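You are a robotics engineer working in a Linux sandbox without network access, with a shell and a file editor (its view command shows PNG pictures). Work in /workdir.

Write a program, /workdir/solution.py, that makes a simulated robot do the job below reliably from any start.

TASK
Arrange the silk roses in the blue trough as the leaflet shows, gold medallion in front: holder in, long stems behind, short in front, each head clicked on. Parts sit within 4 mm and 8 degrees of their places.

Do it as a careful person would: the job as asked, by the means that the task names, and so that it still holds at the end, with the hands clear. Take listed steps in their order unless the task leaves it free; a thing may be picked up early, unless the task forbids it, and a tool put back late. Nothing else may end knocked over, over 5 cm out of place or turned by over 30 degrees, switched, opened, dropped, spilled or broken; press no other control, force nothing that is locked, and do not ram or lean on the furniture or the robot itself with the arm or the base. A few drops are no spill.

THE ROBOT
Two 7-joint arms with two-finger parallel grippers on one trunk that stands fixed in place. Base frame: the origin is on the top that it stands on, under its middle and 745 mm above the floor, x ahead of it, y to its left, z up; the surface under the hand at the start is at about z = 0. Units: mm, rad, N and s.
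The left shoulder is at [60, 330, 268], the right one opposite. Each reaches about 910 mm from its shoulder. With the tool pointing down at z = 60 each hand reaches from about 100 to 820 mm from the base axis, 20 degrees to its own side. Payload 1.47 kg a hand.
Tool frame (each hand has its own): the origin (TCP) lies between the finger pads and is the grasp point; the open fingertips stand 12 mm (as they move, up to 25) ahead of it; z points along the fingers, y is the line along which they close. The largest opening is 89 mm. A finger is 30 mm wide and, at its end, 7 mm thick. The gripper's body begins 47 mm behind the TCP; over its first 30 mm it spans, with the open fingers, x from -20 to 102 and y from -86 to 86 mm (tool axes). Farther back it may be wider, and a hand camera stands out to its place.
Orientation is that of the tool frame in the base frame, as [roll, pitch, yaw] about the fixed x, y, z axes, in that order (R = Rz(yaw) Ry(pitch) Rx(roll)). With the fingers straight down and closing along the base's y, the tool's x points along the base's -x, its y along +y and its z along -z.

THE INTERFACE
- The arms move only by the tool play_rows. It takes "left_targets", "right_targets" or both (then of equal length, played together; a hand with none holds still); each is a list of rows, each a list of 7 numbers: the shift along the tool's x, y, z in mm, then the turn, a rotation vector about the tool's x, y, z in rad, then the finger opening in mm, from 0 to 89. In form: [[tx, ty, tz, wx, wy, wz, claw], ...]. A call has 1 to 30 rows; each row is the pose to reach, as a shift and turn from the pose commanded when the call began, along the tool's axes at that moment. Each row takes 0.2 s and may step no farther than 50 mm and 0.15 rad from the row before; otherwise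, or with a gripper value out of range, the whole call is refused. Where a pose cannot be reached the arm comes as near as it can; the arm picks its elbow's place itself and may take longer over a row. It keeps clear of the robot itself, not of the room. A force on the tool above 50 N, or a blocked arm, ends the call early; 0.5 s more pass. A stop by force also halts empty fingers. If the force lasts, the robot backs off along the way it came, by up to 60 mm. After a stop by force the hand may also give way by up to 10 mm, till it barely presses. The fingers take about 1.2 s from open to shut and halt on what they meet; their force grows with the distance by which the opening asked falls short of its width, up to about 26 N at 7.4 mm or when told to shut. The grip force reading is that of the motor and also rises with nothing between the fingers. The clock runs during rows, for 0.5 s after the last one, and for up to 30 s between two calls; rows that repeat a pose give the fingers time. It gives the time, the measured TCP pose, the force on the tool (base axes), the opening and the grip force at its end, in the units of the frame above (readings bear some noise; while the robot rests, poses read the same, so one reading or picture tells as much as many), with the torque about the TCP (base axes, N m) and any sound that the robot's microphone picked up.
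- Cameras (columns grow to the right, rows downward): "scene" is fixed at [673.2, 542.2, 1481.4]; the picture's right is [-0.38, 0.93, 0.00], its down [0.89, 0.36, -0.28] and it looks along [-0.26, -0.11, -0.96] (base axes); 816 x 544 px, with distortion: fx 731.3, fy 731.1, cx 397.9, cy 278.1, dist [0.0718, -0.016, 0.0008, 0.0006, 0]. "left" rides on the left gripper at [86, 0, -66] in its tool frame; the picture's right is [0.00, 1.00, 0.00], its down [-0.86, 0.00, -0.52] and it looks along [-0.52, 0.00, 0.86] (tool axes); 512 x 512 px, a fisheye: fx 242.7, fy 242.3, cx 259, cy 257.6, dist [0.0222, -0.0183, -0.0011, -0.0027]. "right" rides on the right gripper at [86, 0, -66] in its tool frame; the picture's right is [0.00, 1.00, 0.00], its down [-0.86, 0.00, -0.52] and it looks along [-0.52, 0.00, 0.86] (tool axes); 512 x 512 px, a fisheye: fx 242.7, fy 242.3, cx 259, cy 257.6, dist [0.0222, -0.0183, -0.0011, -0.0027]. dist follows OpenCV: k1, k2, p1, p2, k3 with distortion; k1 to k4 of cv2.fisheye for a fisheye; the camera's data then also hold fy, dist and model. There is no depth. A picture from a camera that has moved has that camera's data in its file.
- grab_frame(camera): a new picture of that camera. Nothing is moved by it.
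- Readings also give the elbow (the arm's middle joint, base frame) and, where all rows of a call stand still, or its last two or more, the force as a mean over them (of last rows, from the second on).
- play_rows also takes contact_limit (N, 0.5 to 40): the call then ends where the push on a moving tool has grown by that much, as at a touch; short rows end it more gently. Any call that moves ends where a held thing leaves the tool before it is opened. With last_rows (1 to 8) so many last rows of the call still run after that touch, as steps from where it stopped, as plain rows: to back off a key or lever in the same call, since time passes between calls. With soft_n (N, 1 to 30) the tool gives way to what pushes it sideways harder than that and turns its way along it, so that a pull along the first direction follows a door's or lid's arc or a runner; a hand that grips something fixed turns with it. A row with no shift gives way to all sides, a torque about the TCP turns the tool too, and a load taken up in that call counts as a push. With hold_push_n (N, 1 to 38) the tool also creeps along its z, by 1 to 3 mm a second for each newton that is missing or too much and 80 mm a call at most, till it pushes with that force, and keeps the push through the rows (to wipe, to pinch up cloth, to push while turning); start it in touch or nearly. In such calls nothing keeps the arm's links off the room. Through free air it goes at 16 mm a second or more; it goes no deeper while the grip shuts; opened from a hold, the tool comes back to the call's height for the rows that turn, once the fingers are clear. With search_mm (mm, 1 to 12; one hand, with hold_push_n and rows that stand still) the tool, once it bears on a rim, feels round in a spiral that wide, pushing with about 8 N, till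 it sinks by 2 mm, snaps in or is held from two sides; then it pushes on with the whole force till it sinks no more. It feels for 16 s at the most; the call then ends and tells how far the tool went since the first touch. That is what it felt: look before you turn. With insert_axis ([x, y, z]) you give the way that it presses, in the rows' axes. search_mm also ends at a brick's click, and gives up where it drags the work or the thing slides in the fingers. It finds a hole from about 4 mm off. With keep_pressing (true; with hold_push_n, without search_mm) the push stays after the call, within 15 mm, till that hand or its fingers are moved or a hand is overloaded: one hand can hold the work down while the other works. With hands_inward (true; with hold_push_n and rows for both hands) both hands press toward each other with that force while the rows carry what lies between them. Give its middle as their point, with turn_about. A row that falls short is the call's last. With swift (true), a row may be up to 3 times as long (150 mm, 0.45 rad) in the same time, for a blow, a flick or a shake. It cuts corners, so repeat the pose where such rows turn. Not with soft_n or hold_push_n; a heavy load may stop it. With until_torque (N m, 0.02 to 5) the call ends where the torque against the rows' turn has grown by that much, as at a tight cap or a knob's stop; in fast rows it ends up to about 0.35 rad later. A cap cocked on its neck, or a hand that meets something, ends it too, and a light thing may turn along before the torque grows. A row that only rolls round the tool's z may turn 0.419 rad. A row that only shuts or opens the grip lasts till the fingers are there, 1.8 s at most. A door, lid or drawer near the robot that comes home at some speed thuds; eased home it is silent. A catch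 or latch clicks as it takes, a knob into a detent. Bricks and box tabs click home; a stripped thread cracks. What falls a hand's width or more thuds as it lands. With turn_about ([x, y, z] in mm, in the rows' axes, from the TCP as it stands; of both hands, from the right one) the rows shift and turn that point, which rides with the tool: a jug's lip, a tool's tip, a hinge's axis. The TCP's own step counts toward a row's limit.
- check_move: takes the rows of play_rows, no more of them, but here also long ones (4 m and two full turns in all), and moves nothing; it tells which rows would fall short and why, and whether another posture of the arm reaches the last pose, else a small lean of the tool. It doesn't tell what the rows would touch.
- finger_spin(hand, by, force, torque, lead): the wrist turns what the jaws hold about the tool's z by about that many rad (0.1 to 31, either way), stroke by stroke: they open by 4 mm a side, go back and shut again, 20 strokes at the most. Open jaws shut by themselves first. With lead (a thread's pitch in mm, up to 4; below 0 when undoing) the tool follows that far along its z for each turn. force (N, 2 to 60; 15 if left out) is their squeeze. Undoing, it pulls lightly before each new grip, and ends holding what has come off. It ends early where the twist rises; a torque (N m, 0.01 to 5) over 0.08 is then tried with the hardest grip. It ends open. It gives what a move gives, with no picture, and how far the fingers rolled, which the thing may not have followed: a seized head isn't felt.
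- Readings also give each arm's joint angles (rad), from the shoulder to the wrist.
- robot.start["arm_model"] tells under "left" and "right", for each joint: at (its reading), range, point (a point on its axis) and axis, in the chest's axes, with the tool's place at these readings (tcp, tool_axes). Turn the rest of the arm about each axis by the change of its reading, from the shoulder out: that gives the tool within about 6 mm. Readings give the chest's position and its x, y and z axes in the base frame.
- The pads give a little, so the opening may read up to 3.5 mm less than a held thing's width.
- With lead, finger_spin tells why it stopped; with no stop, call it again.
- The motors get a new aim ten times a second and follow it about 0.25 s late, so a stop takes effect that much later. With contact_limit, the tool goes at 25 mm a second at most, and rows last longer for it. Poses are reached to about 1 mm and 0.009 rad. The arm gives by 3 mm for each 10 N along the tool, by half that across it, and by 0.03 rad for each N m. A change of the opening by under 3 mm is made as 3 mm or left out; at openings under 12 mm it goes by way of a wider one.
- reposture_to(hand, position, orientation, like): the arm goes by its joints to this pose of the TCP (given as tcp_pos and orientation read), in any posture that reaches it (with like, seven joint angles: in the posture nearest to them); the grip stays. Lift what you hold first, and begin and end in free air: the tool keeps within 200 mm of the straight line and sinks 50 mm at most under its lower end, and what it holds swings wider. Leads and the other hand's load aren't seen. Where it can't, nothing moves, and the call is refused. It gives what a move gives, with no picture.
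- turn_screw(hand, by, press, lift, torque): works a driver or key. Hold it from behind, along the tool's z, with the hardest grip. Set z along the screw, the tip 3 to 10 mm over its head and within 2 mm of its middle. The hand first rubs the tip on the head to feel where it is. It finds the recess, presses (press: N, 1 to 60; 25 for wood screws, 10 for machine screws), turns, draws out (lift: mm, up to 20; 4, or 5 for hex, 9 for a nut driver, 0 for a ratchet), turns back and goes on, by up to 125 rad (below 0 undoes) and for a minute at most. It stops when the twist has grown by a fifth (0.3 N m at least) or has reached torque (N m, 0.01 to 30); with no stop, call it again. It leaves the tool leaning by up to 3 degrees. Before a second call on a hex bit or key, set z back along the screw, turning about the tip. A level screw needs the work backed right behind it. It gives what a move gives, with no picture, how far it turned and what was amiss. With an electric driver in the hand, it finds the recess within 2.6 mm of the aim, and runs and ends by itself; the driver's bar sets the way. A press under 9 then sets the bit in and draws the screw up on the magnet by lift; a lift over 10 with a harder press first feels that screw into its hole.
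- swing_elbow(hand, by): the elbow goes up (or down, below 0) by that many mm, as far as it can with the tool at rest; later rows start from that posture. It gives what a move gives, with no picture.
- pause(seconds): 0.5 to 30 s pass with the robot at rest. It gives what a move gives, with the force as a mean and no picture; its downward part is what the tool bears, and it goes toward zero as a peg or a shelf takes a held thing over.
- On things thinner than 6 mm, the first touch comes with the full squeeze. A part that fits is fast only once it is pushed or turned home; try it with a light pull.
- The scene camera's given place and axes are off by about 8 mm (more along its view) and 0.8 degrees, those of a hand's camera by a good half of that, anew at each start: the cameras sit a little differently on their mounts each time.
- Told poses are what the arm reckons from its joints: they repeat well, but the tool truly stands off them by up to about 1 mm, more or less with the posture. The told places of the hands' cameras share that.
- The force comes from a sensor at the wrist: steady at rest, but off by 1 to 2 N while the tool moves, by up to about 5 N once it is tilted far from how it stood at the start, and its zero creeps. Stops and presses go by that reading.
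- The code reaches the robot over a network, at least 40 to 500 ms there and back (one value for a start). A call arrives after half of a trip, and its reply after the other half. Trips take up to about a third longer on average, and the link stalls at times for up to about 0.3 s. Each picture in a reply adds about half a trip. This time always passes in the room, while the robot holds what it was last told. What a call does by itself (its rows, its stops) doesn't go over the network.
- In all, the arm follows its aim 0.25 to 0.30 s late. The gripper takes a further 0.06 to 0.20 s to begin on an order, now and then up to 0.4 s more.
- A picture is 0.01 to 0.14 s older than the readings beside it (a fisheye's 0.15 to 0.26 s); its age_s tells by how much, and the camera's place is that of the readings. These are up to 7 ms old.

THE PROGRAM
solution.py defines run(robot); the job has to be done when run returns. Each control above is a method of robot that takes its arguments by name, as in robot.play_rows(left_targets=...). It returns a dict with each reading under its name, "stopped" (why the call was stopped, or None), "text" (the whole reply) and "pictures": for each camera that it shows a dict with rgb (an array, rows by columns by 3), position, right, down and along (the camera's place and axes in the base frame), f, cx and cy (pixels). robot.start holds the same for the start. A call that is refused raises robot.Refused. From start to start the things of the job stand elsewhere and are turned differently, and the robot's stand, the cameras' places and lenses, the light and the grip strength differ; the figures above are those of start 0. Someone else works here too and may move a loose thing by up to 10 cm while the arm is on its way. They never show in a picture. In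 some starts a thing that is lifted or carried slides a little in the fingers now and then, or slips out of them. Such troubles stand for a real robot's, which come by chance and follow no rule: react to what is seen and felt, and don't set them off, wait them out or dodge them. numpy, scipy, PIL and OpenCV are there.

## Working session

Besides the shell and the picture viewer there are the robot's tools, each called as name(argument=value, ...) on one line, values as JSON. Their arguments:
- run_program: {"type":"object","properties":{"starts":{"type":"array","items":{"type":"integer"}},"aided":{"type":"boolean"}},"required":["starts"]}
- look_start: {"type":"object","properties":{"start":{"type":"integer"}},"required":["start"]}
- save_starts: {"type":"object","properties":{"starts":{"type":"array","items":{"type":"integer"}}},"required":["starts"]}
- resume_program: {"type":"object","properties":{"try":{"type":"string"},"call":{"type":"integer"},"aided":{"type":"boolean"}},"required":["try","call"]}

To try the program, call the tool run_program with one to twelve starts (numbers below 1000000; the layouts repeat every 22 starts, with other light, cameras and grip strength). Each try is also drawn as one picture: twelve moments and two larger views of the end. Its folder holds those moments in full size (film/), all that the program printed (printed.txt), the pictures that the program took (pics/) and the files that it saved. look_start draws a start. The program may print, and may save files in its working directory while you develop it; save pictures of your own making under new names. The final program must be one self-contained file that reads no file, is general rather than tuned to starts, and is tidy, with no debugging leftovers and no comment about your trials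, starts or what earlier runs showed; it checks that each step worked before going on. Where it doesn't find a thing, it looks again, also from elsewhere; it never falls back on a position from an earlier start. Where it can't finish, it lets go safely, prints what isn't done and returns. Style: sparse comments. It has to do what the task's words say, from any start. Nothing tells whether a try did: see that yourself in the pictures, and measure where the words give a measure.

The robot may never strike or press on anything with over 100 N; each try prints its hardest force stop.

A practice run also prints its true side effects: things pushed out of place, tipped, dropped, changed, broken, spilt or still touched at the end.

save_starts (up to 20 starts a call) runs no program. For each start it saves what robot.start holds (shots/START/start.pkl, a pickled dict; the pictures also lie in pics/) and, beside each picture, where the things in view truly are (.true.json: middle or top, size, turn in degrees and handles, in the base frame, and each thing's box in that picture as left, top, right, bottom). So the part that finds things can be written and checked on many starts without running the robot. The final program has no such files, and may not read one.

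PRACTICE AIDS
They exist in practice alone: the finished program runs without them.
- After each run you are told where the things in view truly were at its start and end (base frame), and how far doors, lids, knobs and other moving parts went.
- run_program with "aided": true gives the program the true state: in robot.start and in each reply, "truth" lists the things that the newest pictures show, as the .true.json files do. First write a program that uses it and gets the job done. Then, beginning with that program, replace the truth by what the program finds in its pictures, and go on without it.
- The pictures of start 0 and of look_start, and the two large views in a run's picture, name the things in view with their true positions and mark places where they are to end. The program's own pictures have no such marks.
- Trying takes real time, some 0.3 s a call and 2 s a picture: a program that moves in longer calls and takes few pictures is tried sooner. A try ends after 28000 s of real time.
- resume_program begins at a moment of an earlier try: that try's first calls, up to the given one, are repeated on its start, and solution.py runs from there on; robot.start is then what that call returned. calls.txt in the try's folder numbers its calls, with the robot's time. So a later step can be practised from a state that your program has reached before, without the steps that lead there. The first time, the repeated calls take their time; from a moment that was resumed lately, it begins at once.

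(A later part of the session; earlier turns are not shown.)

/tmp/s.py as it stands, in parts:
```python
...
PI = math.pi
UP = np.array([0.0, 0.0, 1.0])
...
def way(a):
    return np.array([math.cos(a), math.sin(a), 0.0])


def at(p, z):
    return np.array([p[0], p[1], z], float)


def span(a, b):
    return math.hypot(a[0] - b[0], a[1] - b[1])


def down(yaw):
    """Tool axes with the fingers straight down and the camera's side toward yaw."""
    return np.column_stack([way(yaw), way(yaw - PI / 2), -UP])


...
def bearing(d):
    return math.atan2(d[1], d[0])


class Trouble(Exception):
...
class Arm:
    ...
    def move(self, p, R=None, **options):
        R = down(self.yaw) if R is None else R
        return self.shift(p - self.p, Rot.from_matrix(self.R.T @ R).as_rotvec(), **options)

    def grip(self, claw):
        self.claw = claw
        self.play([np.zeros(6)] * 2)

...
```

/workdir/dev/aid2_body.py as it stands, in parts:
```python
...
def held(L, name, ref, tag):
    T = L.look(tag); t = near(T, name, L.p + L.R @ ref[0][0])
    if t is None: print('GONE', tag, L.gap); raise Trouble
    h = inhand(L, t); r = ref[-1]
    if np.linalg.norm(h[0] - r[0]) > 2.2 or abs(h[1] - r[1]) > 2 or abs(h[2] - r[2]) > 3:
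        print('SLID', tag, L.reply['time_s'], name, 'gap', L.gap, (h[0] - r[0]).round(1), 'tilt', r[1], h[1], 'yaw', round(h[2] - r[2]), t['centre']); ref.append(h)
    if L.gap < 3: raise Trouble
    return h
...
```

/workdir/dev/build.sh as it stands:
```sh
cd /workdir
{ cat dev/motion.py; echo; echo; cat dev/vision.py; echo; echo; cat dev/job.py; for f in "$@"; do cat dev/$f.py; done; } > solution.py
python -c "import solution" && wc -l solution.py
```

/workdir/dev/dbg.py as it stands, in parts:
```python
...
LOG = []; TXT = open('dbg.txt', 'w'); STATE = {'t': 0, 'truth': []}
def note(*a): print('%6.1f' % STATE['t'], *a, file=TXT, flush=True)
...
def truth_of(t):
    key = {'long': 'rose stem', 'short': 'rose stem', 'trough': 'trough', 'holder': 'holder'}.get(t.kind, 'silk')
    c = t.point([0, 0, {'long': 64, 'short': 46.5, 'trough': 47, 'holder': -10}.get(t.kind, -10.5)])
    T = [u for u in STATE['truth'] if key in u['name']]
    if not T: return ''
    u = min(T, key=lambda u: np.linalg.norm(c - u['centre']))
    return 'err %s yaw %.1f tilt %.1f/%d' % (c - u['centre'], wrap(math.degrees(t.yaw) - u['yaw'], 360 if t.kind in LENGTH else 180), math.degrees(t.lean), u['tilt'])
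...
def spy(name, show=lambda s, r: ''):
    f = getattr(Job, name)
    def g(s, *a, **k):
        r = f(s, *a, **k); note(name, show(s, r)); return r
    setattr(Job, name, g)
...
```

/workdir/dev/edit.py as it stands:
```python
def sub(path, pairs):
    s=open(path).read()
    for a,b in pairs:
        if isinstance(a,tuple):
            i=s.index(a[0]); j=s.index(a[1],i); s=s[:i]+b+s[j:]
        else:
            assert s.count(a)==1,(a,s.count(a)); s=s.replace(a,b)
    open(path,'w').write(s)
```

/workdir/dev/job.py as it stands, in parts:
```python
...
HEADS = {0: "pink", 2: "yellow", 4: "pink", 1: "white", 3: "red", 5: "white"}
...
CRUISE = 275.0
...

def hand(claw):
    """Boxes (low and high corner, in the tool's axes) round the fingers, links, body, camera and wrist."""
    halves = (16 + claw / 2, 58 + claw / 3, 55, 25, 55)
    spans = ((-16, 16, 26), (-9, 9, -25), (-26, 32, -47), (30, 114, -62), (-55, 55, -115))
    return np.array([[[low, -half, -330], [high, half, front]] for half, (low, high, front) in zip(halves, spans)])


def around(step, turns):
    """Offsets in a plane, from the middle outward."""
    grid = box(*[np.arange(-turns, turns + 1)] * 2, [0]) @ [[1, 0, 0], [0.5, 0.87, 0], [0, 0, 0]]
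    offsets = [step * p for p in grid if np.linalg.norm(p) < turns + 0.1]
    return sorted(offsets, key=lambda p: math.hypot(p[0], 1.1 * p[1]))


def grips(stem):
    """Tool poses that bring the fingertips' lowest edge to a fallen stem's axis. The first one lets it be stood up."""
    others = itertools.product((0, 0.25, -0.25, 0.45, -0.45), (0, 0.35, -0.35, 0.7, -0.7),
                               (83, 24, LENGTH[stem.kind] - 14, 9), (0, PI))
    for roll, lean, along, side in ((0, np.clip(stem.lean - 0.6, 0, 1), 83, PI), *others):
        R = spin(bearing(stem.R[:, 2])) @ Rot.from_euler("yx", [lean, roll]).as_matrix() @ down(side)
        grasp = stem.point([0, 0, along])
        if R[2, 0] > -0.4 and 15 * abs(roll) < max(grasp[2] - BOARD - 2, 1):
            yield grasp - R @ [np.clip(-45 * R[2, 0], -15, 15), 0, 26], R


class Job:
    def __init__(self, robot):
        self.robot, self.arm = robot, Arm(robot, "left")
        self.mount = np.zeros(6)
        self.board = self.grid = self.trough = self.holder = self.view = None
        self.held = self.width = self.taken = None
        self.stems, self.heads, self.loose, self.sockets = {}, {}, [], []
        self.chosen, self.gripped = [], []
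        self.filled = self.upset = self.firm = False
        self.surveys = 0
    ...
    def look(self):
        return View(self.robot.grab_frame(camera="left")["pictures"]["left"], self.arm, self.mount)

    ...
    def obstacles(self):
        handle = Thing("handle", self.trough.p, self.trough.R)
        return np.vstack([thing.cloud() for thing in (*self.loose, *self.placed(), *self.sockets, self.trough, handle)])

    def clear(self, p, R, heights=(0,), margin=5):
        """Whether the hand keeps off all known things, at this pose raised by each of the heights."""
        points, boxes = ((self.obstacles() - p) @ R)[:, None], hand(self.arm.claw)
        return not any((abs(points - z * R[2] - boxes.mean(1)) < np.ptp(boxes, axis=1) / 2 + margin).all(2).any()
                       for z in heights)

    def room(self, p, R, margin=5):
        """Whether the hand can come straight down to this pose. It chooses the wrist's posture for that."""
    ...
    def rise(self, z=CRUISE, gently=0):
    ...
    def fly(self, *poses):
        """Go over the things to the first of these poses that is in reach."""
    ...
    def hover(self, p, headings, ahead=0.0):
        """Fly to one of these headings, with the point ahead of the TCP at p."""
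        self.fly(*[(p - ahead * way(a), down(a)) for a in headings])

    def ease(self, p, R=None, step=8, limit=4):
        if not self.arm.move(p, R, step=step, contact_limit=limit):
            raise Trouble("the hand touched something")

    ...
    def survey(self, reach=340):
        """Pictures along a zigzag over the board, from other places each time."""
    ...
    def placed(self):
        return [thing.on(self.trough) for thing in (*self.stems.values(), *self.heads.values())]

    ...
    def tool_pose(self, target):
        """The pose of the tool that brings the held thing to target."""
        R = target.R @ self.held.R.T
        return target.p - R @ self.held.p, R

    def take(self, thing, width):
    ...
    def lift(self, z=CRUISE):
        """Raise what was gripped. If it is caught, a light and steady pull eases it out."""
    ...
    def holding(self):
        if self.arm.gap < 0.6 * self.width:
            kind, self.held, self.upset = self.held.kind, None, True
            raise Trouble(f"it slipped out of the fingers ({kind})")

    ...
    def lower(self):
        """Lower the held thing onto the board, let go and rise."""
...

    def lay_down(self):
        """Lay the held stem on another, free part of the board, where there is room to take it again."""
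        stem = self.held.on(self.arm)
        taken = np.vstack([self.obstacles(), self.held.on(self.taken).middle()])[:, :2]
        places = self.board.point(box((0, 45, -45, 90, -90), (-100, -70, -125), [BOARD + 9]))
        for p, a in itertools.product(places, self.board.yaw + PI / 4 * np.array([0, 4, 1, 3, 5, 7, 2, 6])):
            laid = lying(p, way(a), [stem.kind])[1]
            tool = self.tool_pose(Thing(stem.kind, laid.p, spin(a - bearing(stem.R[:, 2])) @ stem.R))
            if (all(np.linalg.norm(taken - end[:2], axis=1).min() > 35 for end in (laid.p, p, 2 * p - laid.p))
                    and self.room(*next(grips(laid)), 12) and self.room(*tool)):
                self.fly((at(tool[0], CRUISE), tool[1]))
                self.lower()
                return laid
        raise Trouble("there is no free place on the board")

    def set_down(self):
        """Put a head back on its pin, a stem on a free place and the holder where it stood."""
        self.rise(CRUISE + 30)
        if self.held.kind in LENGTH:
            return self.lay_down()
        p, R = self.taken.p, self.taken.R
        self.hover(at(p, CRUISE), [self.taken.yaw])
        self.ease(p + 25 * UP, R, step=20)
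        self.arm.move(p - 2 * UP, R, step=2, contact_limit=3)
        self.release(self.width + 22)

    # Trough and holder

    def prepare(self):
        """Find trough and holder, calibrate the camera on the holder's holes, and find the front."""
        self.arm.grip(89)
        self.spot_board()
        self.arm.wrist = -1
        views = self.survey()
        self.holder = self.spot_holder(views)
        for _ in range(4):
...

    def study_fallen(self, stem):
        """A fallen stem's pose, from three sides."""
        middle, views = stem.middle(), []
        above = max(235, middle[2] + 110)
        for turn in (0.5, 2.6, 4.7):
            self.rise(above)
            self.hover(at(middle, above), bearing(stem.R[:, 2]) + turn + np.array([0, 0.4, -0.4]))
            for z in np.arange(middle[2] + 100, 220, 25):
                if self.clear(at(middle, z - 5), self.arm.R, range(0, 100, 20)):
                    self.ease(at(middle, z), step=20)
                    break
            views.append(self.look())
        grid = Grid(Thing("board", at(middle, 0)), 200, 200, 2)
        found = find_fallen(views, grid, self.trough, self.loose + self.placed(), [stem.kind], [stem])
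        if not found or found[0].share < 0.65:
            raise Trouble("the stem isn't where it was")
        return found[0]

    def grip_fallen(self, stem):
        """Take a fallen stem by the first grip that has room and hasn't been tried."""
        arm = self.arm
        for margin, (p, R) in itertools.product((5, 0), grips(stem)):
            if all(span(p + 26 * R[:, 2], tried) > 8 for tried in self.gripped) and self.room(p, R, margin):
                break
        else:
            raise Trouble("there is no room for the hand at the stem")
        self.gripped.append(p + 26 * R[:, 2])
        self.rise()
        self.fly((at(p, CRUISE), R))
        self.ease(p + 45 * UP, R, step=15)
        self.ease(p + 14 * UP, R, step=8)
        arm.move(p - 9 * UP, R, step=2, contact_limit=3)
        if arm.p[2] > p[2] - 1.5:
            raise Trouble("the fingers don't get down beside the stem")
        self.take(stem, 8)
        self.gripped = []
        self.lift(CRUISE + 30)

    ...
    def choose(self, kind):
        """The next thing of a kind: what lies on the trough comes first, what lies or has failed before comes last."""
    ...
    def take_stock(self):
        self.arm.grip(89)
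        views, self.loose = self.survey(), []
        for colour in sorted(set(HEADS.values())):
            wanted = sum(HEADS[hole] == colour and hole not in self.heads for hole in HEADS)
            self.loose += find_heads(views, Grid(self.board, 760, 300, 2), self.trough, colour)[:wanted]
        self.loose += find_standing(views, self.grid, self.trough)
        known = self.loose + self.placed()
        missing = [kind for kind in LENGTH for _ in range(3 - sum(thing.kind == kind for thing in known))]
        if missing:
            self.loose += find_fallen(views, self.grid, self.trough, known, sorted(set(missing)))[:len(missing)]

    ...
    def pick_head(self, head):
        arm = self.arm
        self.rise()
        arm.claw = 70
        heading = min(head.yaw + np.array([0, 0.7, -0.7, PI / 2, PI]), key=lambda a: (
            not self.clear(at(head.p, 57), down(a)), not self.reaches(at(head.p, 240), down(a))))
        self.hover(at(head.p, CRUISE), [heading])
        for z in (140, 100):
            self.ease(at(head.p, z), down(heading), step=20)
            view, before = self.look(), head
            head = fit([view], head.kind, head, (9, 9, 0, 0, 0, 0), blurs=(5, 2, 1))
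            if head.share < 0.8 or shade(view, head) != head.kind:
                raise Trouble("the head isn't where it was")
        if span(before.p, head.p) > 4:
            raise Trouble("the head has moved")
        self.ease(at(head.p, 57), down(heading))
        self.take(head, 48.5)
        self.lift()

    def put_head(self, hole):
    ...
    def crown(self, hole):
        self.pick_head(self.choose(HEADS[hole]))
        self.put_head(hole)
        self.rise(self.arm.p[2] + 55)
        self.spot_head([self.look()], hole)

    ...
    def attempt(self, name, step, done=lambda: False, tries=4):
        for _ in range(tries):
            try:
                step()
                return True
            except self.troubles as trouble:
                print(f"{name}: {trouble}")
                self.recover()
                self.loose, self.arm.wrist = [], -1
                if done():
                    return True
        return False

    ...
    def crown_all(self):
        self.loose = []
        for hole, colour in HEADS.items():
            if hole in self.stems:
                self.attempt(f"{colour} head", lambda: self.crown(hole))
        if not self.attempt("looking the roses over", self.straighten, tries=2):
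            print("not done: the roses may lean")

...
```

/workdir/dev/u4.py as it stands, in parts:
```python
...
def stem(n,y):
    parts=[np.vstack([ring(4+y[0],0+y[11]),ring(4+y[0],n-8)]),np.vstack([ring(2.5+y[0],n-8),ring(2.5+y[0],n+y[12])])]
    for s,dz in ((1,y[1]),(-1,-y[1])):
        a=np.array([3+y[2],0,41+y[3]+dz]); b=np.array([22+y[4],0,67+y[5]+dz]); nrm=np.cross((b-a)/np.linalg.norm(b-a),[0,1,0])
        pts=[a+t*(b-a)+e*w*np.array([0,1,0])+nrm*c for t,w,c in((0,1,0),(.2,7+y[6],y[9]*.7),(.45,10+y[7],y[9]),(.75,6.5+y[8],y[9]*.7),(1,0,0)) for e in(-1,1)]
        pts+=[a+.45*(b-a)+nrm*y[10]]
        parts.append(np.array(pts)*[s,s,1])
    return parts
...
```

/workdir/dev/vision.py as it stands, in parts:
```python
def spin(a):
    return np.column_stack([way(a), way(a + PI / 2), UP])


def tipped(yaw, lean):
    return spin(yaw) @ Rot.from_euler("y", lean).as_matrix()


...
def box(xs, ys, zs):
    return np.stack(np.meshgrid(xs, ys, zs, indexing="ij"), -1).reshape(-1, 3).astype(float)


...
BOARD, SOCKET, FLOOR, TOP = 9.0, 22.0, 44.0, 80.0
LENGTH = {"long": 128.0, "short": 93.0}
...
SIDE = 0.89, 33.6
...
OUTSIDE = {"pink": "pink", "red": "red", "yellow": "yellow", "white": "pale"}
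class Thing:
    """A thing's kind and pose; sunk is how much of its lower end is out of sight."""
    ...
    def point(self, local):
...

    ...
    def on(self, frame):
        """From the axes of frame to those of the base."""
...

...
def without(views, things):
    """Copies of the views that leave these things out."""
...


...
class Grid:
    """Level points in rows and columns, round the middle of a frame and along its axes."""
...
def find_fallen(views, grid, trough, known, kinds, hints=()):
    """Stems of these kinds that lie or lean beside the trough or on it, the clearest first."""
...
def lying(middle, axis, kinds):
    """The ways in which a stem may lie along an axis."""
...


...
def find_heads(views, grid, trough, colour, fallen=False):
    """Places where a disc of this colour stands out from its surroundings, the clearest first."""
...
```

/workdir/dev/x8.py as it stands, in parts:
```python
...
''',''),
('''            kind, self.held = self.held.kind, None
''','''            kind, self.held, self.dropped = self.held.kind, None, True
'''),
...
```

```bash
cd /workdir/dev; cp job.py job_v3.bak; python - <<'EOF'
from edit import sub
sub('job.py', [
(("def hand(claw):", "def around("), '''def hand(claw):
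    """Boxes (low and high corner, in the tool's axes) round the fingers, links, body, camera and wrist."""
    half = np.array([[[-16, claw / 2 - 9, -330], [16, claw / 2 + 16, 26]], [[-9, 0, -330], [9, 58 + claw / 3, -25]],
                     [[-26, 0, -330], [32, 55, -47]], [[30, 0, -330], [114, 25, -62]],
                     [[-55, 0, -330], [55, 55, -115]]])
    return np.vstack([half, half * [1, -1, 1]])


'''),
("def grips(stem):", "def stem_grips(stem):"),
('''            yield grasp - R @ [np.clip(-45 * R[2, 0], -15, 15), 0, 26], R
''', '''            yield grasp - R @ [np.clip(-45 * R[2, 0], -15, 15), 0, 26], R


def head_grips(head):
    """Tool poses across a fallen head's rim, the nearest to its axis first."""
    turns = np.arange(12) * PI / 6 if head.lean > 2.5 else [0]
    for raised, lean, turn in itertools.product((0, 8), (1.1, SIDE[0], 0.6, 0.3, 0), turns):
        R = tipped(bearing(head.R[:, 2]) + turn, lean) @ down(PI)
        p = head.p - 12 * R[:, 2]
        if lean < head.lean + 0.01:
            yield p + (raised + max(BOARD + 3 - (p + R @ [-15, 0, 23])[2], 0)) * UP, R
'''),
(("    def lay_down(self):", "        self.ease(p + 25 * UP, R, step=20)"), '''    def laying(self, p, heading):
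        """How the held thing is to lie at p, the tool's pose for that, and the one to take it again."""
        thing = self.held.on(self.arm)
        if thing.kind in LENGTH:
            laid = lying(at(p, BOARD + 9), way(heading), [thing.kind])[1]
            turned = Thing(thing.kind, laid.p, spin(heading - bearing(thing.R[:, 2])) @ thing.R)
            return laid, self.tool_pose(turned), next(stem_grips(laid))
        laid, aslant = Thing(thing.kind, at(p, SIDE[1]), tipped(heading, SIDE[0])), PI - self.held.lean
        R = tipped(heading, max(SIDE[0] - aslant, -0.45)) @ down(PI)
        return laid, (laid.p - R @ self.held.p, R), next(head_grips(laid))

    def lay_down(self):
        """Lay the held thing on another, free part of the board, where there is room to take it again."""
        taken = np.vstack([self.obstacles(), self.held.on(self.taken).middle()])[:, :2]
        length, gap = (LENGTH[self.held.kind], 35) if self.held.kind in LENGTH else (0, 55)
        places = self.board.point(box((0, 45, -45, 90, -90, 150, -150), (-100, -70, -125), [0]))
        for p, a in itertools.product(places, self.board.yaw + PI / 4 * np.array([0, 4, 1, 3, 5, 7, 2, 6])):
            laid, tool, again = self.laying(p, a)
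            ends = laid.point(np.outer((0, 0.5, 1), length * UP))[:, None, :2]
            if np.linalg.norm(taken - ends, axis=2).min() > gap and self.room(*again, 12) and self.room(*tool):
                self.fly((at(tool[0], CRUISE), tool[1]))
                self.lower()
                return laid
        raise Trouble("there is no free place on the board")

    def set_down(self):
        """Put a stem on a free place, a head or the holder back where it was taken."""
        self.rise(CRUISE + 30)
        if self.held.kind in LENGTH:
            return self.lay_down()
        p, R = self.taken.p, self.taken.R
        self.fly((at(p, CRUISE), R))
'''),
("    # Trough and holder\n", '''    def inspect(self, thing):
        """Pictures of a fallen thing from three sides."""
        middle, views = thing.middle(), []
        for turn in (0.5, 2.6, 4.7):
            self.rise()
            self.hover(at(middle, CRUISE), bearing(thing.R[:, 2]) + turn + np.array([0, 0.4, -0.4]))
            for z in np.arange(middle[2] + 100, CRUISE, 25):
                if self.clear(at(middle, z - 5), self.arm.R, range(0, 140, 20)):
                    self.ease(at(middle, z), step=20)
                    break
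            views.append(self.look())
        return views

    def reach_down(self, grips, ahead):
        """Come down to just over the first grip that has room. Grips count as tried by a point ahead of the TCP."""
        for margin, (p, R) in itertools.product((5, 0), grips):
            if all(span(p + ahead * R[:, 2], tried) > 8 for tried in self.gripped) and self.room(p, R, margin):
                break
        else:
            raise Trouble("there is no room for the hand")
        self.gripped.append(p + ahead * R[:, 2])
        self.rise()
        self.fly((at(p, CRUISE), R))
        self.ease(p + 45 * UP, R, step=15)
        self.ease(p + 14 * UP, R, step=8)
        return p, R

    # Trough and holder
'''),
(("    def study_fallen(self, stem):", "        if not found or found[0].share"), '''    def study_fallen(self, stem):
        grid = Grid(Thing("board", at(stem.middle(), 0)), 200, 200, 2)
        found = find_fallen(self.inspect(stem), grid, self.trough, self.loose + self.placed(), [stem.kind], [stem])
'''),
(("    def grip_fallen(self, stem):", "        self.take(stem, 8)"), '''    def grip_fallen(self, stem):
        p, R = self.reach_down(stem_grips(stem), 26)
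        self.arm.move(p - 9 * UP, R, step=2, contact_limit=3)
        if self.arm.p[2] > p[2] - 1.5:
            raise Trouble("the fingers don't get down beside the stem")
'''),
('''        views, self.loose = self.survey(), []
''', '''        views, grid, self.loose = self.survey(), Grid(self.board, 760, 300, 2), []
'''),
('''            self.loose += find_heads(views, Grid(self.board, 760, 300, 2), self.trough, colour)[:wanted]
''', '''            heads = find_heads(views, grid, self.trough, colour)
            if len(heads) < wanted:
                heads += [head for head in sorted(find_heads(views, grid, self.trough, colour, True), key=self.tries)
                          if all(span(head.p, other.p) > 40 for other in heads)]
            self.loose += heads[:wanted]
'''),
('''not self.clear(at(head.p, 57), down(a))''', '''not self.clear(head.p + 5 * UP, down(a))'''),
('''        self.ease(at(head.p, 57), down(heading))
        self.take(head, 48.5)
        self.lift()
''', '''        self.ease(head.p + 5 * UP, down(heading))
        self.take(head, 48.5)
        self.sockets.append(Thing("pin", at(head.p, BOARD)))
        self.lift()

    def fetch_head(self, head):
        """Take a head that may have fallen. One that can't be taken along its axis is first laid on its side."""
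        for _ in range(4):
            self.arm.grip(66)
            head, usual = fit_head(without(self.inspect(head), [*self.loose, *self.placed(), self.trough]), head)
            if head.share < 0.6:
                raise Trouble("the head isn't where it was")
            if usual and head.lean < 0.1:
                return self.pick_head(Thing(head.kind, head.p, self.board.R))
            self.ease(*self.reach_down(head_grips(head), -60), step=3)
            self.take(head, 48.5)
            self.gripped = []
            self.lift()
            if usual and self.held.lean > PI - 0.1:
                self.held, self.arm.wrist = Thing(head.kind, self.held.p, down(0)), -1
                return
            head = self.lay_down()
        raise Trouble("the head can't be taken along its axis")
'''),
('''        self.pick_head(self.choose(HEADS[hole]))
''', '''        (self.fetch_head if self.upset else self.pick_head)(self.choose(HEADS[hole]))
'''),
('''                self.loose, self.arm.wrist = [], -1
''', '''                self.loose, self.arm.wrist, self.upset = [], -1, True
'''),
('''            kind, self.held, self.upset = self.held.kind, None, True
''', '''            kind, self.held = self.held.kind, None
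'''),
('''        for hole, colour in HEADS.items():
            if hole in self.stems:
                self.attempt(f"{colour} head", lambda: self.crown(hole))
''', '''        for last, (hole, colour) in itertools.product((False, True), HEADS.items()):
            # A back head waits for the one before it, as it would be in the fingers' way.
            if hole in self.stems and hole not in self.heads and (last or hole % 2 == 0 or hole - 1 in self.heads):
                self.attempt(f"{colour} head", lambda: self.crown(hole))
'''),
])
EOF
cat > hdrop.py <<'EOF'

_lift = Job.lift
def lift_(s, z=CRUISE):
    if not hasattr(s, 'rng'):
        s.rng = np.random.default_rng(int(abs(s.robot.start['left_tcp_pos'][0] * 1000 + s.robot.start['right_tcp_pos'][1] * 10)))
        s.drops = list(s.rng.choice(6, 3, replace=False))
    n = len(s.heads)
    if s.held.kind in OUTSIDE and n in s.drops and s.arm.R[2, 2] < -0.98:
        s.drops.remove(n)
        f = s.rng.uniform(-0.7, 0.55)
        _lift(s, CRUISE + min(f, 0) * 270)
        if f > 0: s.arm.move(s.arm.p + f * (at(s.trough.p, CRUISE) - s.arm.p))
        note('DROP', s.held.kind, 'f %.2f' % f, s.arm.p)
        s.arm.grip(60); s.arm.grip(0)
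        return s.rise()
    return _lift(s, z)
Job.lift = lift_
_fh = fit_head
def fit_head(views, head):
    r, u = _fh(views, head)
    note('fit_head', r.kind, r.p, 'from', head.p, 'usual', u, 'share %.2f' % r.share, 'bearing %.0f' % math.degrees(bearing(r.R[:, 2])), truth_of(r))
    return r, u
_ts = Job.take_stock
def ts(s):
    _ts(s)
    note('HEADS', [(t.kind, t.p[:2].round().tolist()) for t in s.loose if t.kind in OUTSIDE])
    note('TRUE', list({(t['name'][:3], tuple(t['centre']), t['tilt']) for l in LOG[-6:] for t in l['truth'] if 'silk' in t['name'] and t['centre'][2] not in (42, 150, 185)}))
Job.take_stock = ts
spy('reach_down', lambda s, r: '%s z %s q %s' % (r[0], r[1][:, 2], s.arm.q))
EOF
cd ..; sh dev/build.sh dbg hdrop; awk 'length>120' dev/job.py dev/vision.py
```

```text
1501 solution.py
```

run_program(starts=[1001,1005,1008,1013,1018,1137], aided=true)

```text
start 1001: the program ran to its end; ended at 1844 s after 825 calls; force stops 0; side effects: none; picture: runs/063_start1001/film.png
truly, at the start (base frame, mm): blue flower trough middle [263.0, 199.0, 47.0], turned -61.0 degrees; green stem holder middle [418.0, 238.0, 43.0], turned 91.0 degrees; long rose stem middle [254.0, -95.0, 73.0], turned -179.0 degrees; long rose stem middle [253.0, -20.0, 73.0], turned -179.0 degrees; long rose stem middle [252.0, 55.0, 73.0], turned -179.0 degrees; short rose stem middle [384.0, -92.0, 56.0], turned -179.0 degrees; short rose stem middle [383.0, -17.0, 56.0], turned -179.0 degrees; short rose stem middle [382.0, 58.0, 56.0], turned -179.0 degrees; white silk rose middle [373.0, 495.0, 42.0], turned 91.0 degrees; red silk rose middle [255.0, 410.0, 42.0], turned 91.0 degrees; white silk rose middle [252.0, 574.0, 42.0], turned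 91.0 degrees; pink silk rose middle [375.0, 413.0, 42.0], turned 91.0 degrees; yellow silk rose middle [372.0, 577.0, 42.0], turned 91.0 degrees; pink silk rose middle [253.0, 492.0, 42.0], turned 91.0 degrees; brown work board middle [318.0, 237.0, 16.0], turned 91.0 degrees; rose leaflet middle [15.0, 646.0, 133.0], turned 93.0 degrees
truly, at the end (base frame, mm): blue flower trough middle [263.0, 199.0, 47.0], turned -61.0 degrees; green stem holder middle [262.0, 199.0, 70.0], turned 119.0 degrees; long rose stem middle [255.0, 270.0, 108.0], turned -60.0 degrees; long rose stem middle [320.0, 155.0, 108.0], turned -64.0 degrees; long rose stem middle [286.0, 212.0, 108.0], turned -59.0 degrees; short rose stem middle [270.0, 128.0, 91.0], turned -59.0 degrees; short rose stem middle [237.0, 185.0, 91.0], turned -62.0 degrees; white silk rose middle [255.0, 270.0, 185.0], turned -167.0 degrees; red silk rose middle [286.0, 212.0, 185.0], turned -60.0 degrees; white silk rose middle [319.0, 155.0, 185.0], turned 44.0 degrees; pink silk rose middle [205.0, 242.0, 150.0], turned -20.0 degrees; yellow silk rose middle [237.0, 185.0, 150.0], turned 119.0 degrees; pink silk rose middle [270.0, 128.0, 150.0], turned 131.0 degrees; brown work board middle [318.0, 237.0, 16.0], turned 91.0 degrees
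short stem: it slipped out of the fingers (short)
pink head: it slipped out of the fingers (pink)
white head: it slipped out of the fingers (white)
white head: it slipped out of the fingers (white)

start 1005: the program ran to its end; ended at 1481 s after 844 calls; force stops 0; side effects: none; picture: runs/063_start1005/film.png
truly, at the start (base frame, mm): blue flower trough middle [287.0, 340.0, 47.0], turned -102.0 degrees; green stem holder middle [439.0, 309.0, 43.0], turned 87.0 degrees; long rose stem middle [251.0, -11.0, 73.0], turned 177.0 degrees; long rose stem middle [255.0, 64.0, 73.0], turned 177.0 degrees; long rose stem middle [259.0, 138.0, 73.0], turned 177.0 degrees; short rose stem middle [381.0, -19.0, 56.0], turned 177.0 degrees; short rose stem middle [385.0, 56.0, 56.0], turned 177.0 degrees; short rose stem middle [389.0, 131.0, 56.0], turned 177.0 degrees; white silk rose middle [414.0, 567.0, 42.0], turned 87.0 degrees; red silk rose middle [289.0, 492.0, 42.0], turned 87.0 degrees; white silk rose middle [299.0, 656.0, 42.0], turned 87.0 degrees; pink silk rose middle [409.0, 486.0, 42.0], turned 87.0 degrees; yellow silk rose middle [419.0, 649.0, 42.0], turned 87.0 degrees; pink silk rose middle [294.0, 574.0, 42.0], turned 87.0 degrees; brown work board middle [339.0, 314.0, 16.0], turned 87.0 degrees
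truly, at the end (base frame, mm): blue flower trough middle [287.0, 340.0, 47.0], turned -102.0 degrees; green stem holder middle [286.0, 341.0, 70.0], turned 78.0 degrees; long rose stem middle [327.0, 399.0, 108.0], turned -102.0 degrees; long rose stem middle [300.0, 271.0, 108.0], turned -102.0 degrees; long rose stem middle [314.0, 334.0, 108.0], turned -102.0 degrees; short rose stem middle [273.0, 411.0, 91.0], turned -101.0 degrees; short rose stem middle [244.0, 282.0, 91.0], turned -100.0 degrees; short rose stem middle [259.0, 347.0, 91.0], turned -103.0 degrees; white silk rose middle [327.0, 399.0, 185.0], turned -102.0 degrees; red silk rose middle [312.0, 479.0, 34.0], turned -142.0 degrees; white silk rose middle [300.0, 271.0, 185.0], turned -102.0 degrees; pink silk rose middle [273.0, 411.0, 150.0], turned -101.0 degrees; yellow silk rose middle [259.0, 347.0, 150.0], turned -102.0 degrees; pink silk rose middle [244.0, 282.0, 150.0], turned 118.0 degrees; brown work board middle [339.0, 314.0, 16.0], turned 87.0 degrees
holder: the grip missed (holder)
pink head: it slipped out of the fingers (pink)
red head: it slipped out of the fingers (red)
red head: there is no room for the hand
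red head: there is no room for the hand
red head: there is no room for the hand
red head: there is no room for the hand
red head: there is no room for the hand
red head: there is no room for the hand
red head: there is no room for the hand
not done: red head in place 3

start 1008: the program ran to its end; ended at 2090 s after 1063 calls; force stops 0; side effects: none; picture: runs/063_start1008/film.png
truly, at the start (base frame, mm): blue flower trough middle [351.0, 300.0, 47.0], turned 90.0 degrees; green stem holder middle [496.0, 300.0, 43.0], turned 90.0 degrees; long rose stem middle [327.0, -30.0, 73.0], turned -180.0 degrees; long rose stem middle [327.0, 45.0, 73.0], turned -180.0 degrees; long rose stem middle [327.0, 120.0, 73.0], turned -180.0 degrees; short rose stem middle [440.0, -48.0, 56.0], turned -15.0 degrees; short rose stem middle [457.0, 45.0, 56.0], turned -180.0 degrees; short rose stem middle [457.0, 120.0, 56.0], turned -180.0 degrees; white silk rose middle [456.0, 557.0, 42.0], turned 90.0 degrees; red silk rose middle [336.0, 475.0, 42.0], turned 90.0 degrees; white silk rose middle [336.0, 639.0, 42.0], turned 90.0 degrees; pink silk rose middle [456.0, 475.0, 42.0], turned 90.0 degrees; yellow silk rose middle [456.0, 639.0, 42.0], turned 90.0 degrees; pink silk rose middle [336.0, 557.0, 42.0], turned 90.0 degrees; brown work board middle [396.0, 300.0, 16.0], turned 90.0 degrees
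truly, at the end (base frame, mm): blue flower trough middle [351.0, 300.0, 47.0], turned 90.0 degrees; green stem holder middle [350.0, 298.0, 70.0], turned 90.0 degrees; long rose stem middle [323.0, 232.0, 108.0], turned 90.0 degrees; long rose stem middle [321.0, 364.0, 108.0], turned 80.0 degrees; long rose stem middle [322.0, 298.0, 108.0], turned 91.0 degrees; short rose stem middle [377.0, 364.0, 91.0], turned 90.0 degrees; white silk rose middle [323.0, 232.0, 185.0], turned 90.0 degrees; red silk rose middle [322.0, 298.0, 185.0], turned -105.0 degrees; white silk rose middle [321.0, 364.0, 185.0], turned 83.0 degrees; pink silk rose middle [378.0, 233.0, 150.0], turned 90.0 degrees; yellow silk rose middle [379.0, 298.0, 150.0], turned 90.0 degrees; pink silk rose middle [377.0, 364.0, 150.0], turned 90.0 degrees; brown work board middle [396.0, 300.0, 16.0], turned 90.0 degrees
pink head: it slipped out of the fingers (pink)
red head: it slipped out of the fingers (red)
white head: it slipped out of the fingers (white)
white head: the head doesn't click on

start 1013: the program ran to its end; ended at 1659 s after 896 calls; force stops 0; side effects: none; picture: runs/063_start1013/film.png
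truly, at the start (base frame, mm): blue flower trough middle [306.0, 272.0, 47.0], turned 88.0 degrees; green stem holder middle [434.0, 297.0, 43.0], turned -93.0 degrees; long rose stem middle [267.0, -57.0, 73.0], turned 178.0 degrees; long rose stem middle [270.0, 18.0, 73.0], turned 178.0 degrees; long rose stem middle [273.0, 93.0, 73.0], turned 178.0 degrees; short rose stem middle [397.0, -62.0, 56.0], turned 178.0 degrees; short rose stem middle [400.0, 13.0, 56.0], turned 178.0 degrees; short rose stem middle [403.0, 88.0, 56.0], turned 178.0 degrees; white silk rose middle [421.0, 524.0, 42.0], turned 88.0 degrees; red silk rose middle [298.0, 447.0, 42.0], turned 88.0 degrees; white silk rose middle [305.0, 611.0, 42.0], turned 88.0 degrees; pink silk rose middle [418.0, 442.0, 42.0], turned 88.0 degrees; yellow silk rose middle [425.0, 606.0, 42.0], turned 88.0 degrees; pink silk rose middle [301.0, 529.0, 42.0], turned 88.0 degrees; brown work board middle [350.0, 270.0, 16.0], turned 88.0 degrees
truly, at the end (base frame, mm): blue flower trough middle [306.0, 272.0, 47.0], turned 88.0 degrees; green stem holder middle [306.0, 272.0, 70.0], turned -92.0 degrees; long rose stem middle [276.0, 207.0, 108.0], turned 87.0 degrees; long rose stem middle [281.0, 339.0, 108.0], turned 87.0 degrees; long rose stem middle [277.0, 273.0, 108.0], turned 87.0 degrees; short rose stem middle [331.0, 205.0, 91.0], turned 88.0 degrees; short rose stem middle [337.0, 337.0, 91.0], turned 89.0 degrees; short rose stem middle [333.0, 271.0, 91.0], turned 89.0 degrees; white silk rose middle [276.0, 207.0, 185.0], turned 89.0 degrees; red silk rose middle [277.0, 273.0, 185.0], turned 139.0 degrees; white silk rose middle [281.0, 339.0, 185.0], turned -20.0 degrees;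 pink silk rose middle [337.0, 337.0, 150.0], turned 90.0 degrees; yellow silk rose middle [333.0, 271.0, 150.0], turned 89.0 degrees; pink silk rose middle [331.0, 205.0, 150.0], turned 100.0 degrees; brown work board middle [350.0, 270.0, 16.0], turned 88.0 degrees
pink head: it slipped out of the fingers (pink)
red head: it slipped out of the fingers (red)
white head: it slipped out of the fingers (white)

start 1018: the program ran to its end; ended at 1100 s after 668 calls; force stops 0; side effects: none; picture: runs/063_start1018/film.png
truly, at the start (base frame, mm): blue flower trough middle [304.0, 350.0, 47.0], turned 93.0 degrees; green stem holder middle [446.0, 337.0, 43.0], turned 89.0 degrees; long rose stem middle [270.0, 11.0, 73.0], turned 179.0 degrees; long rose stem middle [271.0, 86.0, 73.0], turned 179.0 degrees; long rose stem middle [273.0, 161.0, 73.0], turned 179.0 degrees; short rose stem middle [400.0, 8.0, 56.0], turned 179.0 degrees; short rose stem middle [401.0, 83.0, 56.0], turned 179.0 degrees; short rose stem middle [403.0, 158.0, 56.0], turned 179.0 degrees; white silk rose middle [411.0, 595.0, 42.0], turned 89.0 degrees; red silk rose middle [290.0, 515.0, 42.0], turned 89.0 degrees; white silk rose middle [293.0, 679.0, 42.0], turned 89.0 degrees; pink silk rose middle [410.0, 513.0, 42.0], turned 89.0 degrees; yellow silk rose middle [413.0, 677.0, 42.0], turned 89.0 degrees; pink silk rose middle [291.0, 597.0, 42.0], turned 89.0 degrees; brown work board middle [346.0, 339.0, 16.0], turned 89.0 degrees
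truly, at the end (base frame, mm): blue flower trough middle [304.0, 350.0, 47.0], turned 93.0 degrees; green stem holder middle [303.0, 352.0, 70.0], turned 93.0 degrees; long rose stem middle [278.0, 284.0, 108.0], turned 93.0 degrees; long rose stem middle [273.0, 416.0, 108.0], turned 93.0 degrees; long rose stem middle [275.0, 350.0, 108.0], turned 92.0 degrees; short rose stem middle [334.0, 287.0, 91.0], turned 92.0 degrees; short rose stem middle [329.0, 418.0, 91.0], turned 92.0 degrees; short rose stem middle [331.0, 353.0, 91.0], turned 93.0 degrees; white silk rose middle [273.0, 416.0, 185.0], turned 94.0 degrees; red silk rose middle [226.0, 835.0, 18.0], turned 43.0 degrees; white silk rose middle [278.0, 284.0, 185.0], turned 93.0 degrees; pink silk rose middle [334.0, 287.0, 150.0], turned 93.0 degrees; yellow silk rose middle [331.0, 353.0, 150.0], turned 93.0 degrees; pink silk rose middle [329.0, 418.0, 150.0], turned 94.0 degrees; brown work board middle [346.0, 339.0, 16.0], turned 89.0 degrees
pink head: it slipped out of the fingers (pink)
white head: it slipped out of the fingers (white)
red head: it slipped out of the fingers (red)
red head: none is seen
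red head: none is seen
red head: none is seen
red head: none is seen
red head: none is seen
red head: none is seen
red head: none is seen
not done: red head in place 3

start 1137: the program ran to its end; ended at 1480 s after 779 calls; force stops 0; side effects: none; picture: runs/063_start1137/film.png
truly, at the start (base frame, mm): blue flower trough middle [287.0, 340.0, 47.0], turned -102.0 degrees; green stem holder middle [439.0, 308.0, 43.0], turned 87.0 degrees; long rose stem middle [251.0, -11.0, 73.0], turned 177.0 degrees; long rose stem middle [255.0, 64.0, 73.0], turned 177.0 degrees; long rose stem middle [259.0, 138.0, 73.0], turned 177.0 degrees; short rose stem middle [381.0, -19.0, 56.0], turned 177.0 degrees; short rose stem middle [385.0, 56.0, 56.0], turned 177.0 degrees; short rose stem middle [389.0, 131.0, 56.0], turned 177.0 degrees; white silk rose middle [414.0, 567.0, 42.0], turned 87.0 degrees; red silk rose middle [290.0, 492.0, 42.0], turned 87.0 degrees; white silk rose middle [299.0, 656.0, 42.0], turned 87.0 degrees; pink silk rose middle [409.0, 485.0, 42.0], turned 87.0 degrees; yellow silk rose middle [419.0, 649.0, 42.0], turned 87.0 degrees; pink silk rose middle [294.0, 574.0, 42.0], turned 87.0 degrees; rose leaflet middle [33.0, 667.0, 133.0], turned 91.0 degrees; brown work board middle [340.0, 314.0, 16.0], turned 87.0 degrees
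truly, at the end (base frame, mm): blue flower trough middle [287.0, 340.0, 47.0], turned -102.0 degrees; green stem holder middle [286.0, 341.0, 70.0], turned 77.0 degrees; long rose stem middle [329.0, 399.0, 108.0], turned -103.0 degrees; long rose stem middle [300.0, 270.0, 108.0], turned -103.0 degrees; long rose stem middle [313.0, 334.0, 108.0], turned -103.0 degrees; short rose stem middle [274.0, 411.0, 91.0], turned -103.0 degrees; white silk rose middle [329.0, 399.0, 185.0], turned -101.0 degrees; red silk rose middle [313.0, 334.0, 185.0], turned -102.0 degrees; white silk rose middle [300.0, 270.0, 185.0], turned -101.0 degrees; pink silk rose middle [274.0, 411.0, 150.0], turned -102.0 degrees; yellow silk rose middle [258.0, 346.0, 150.0], turned 152.0 degrees; pink silk rose middle [245.0, 283.0, 150.0], turned -102.0 degrees; brown work board middle [340.0, 314.0, 16.0], turned 87.0 degrees
yellow head: it slipped out of the fingers (yellow)
yellow head: the head can't be taken along its axis
pink head: it slipped out of the fingers (pink)
white head: it slipped out of the fingers (white)
```

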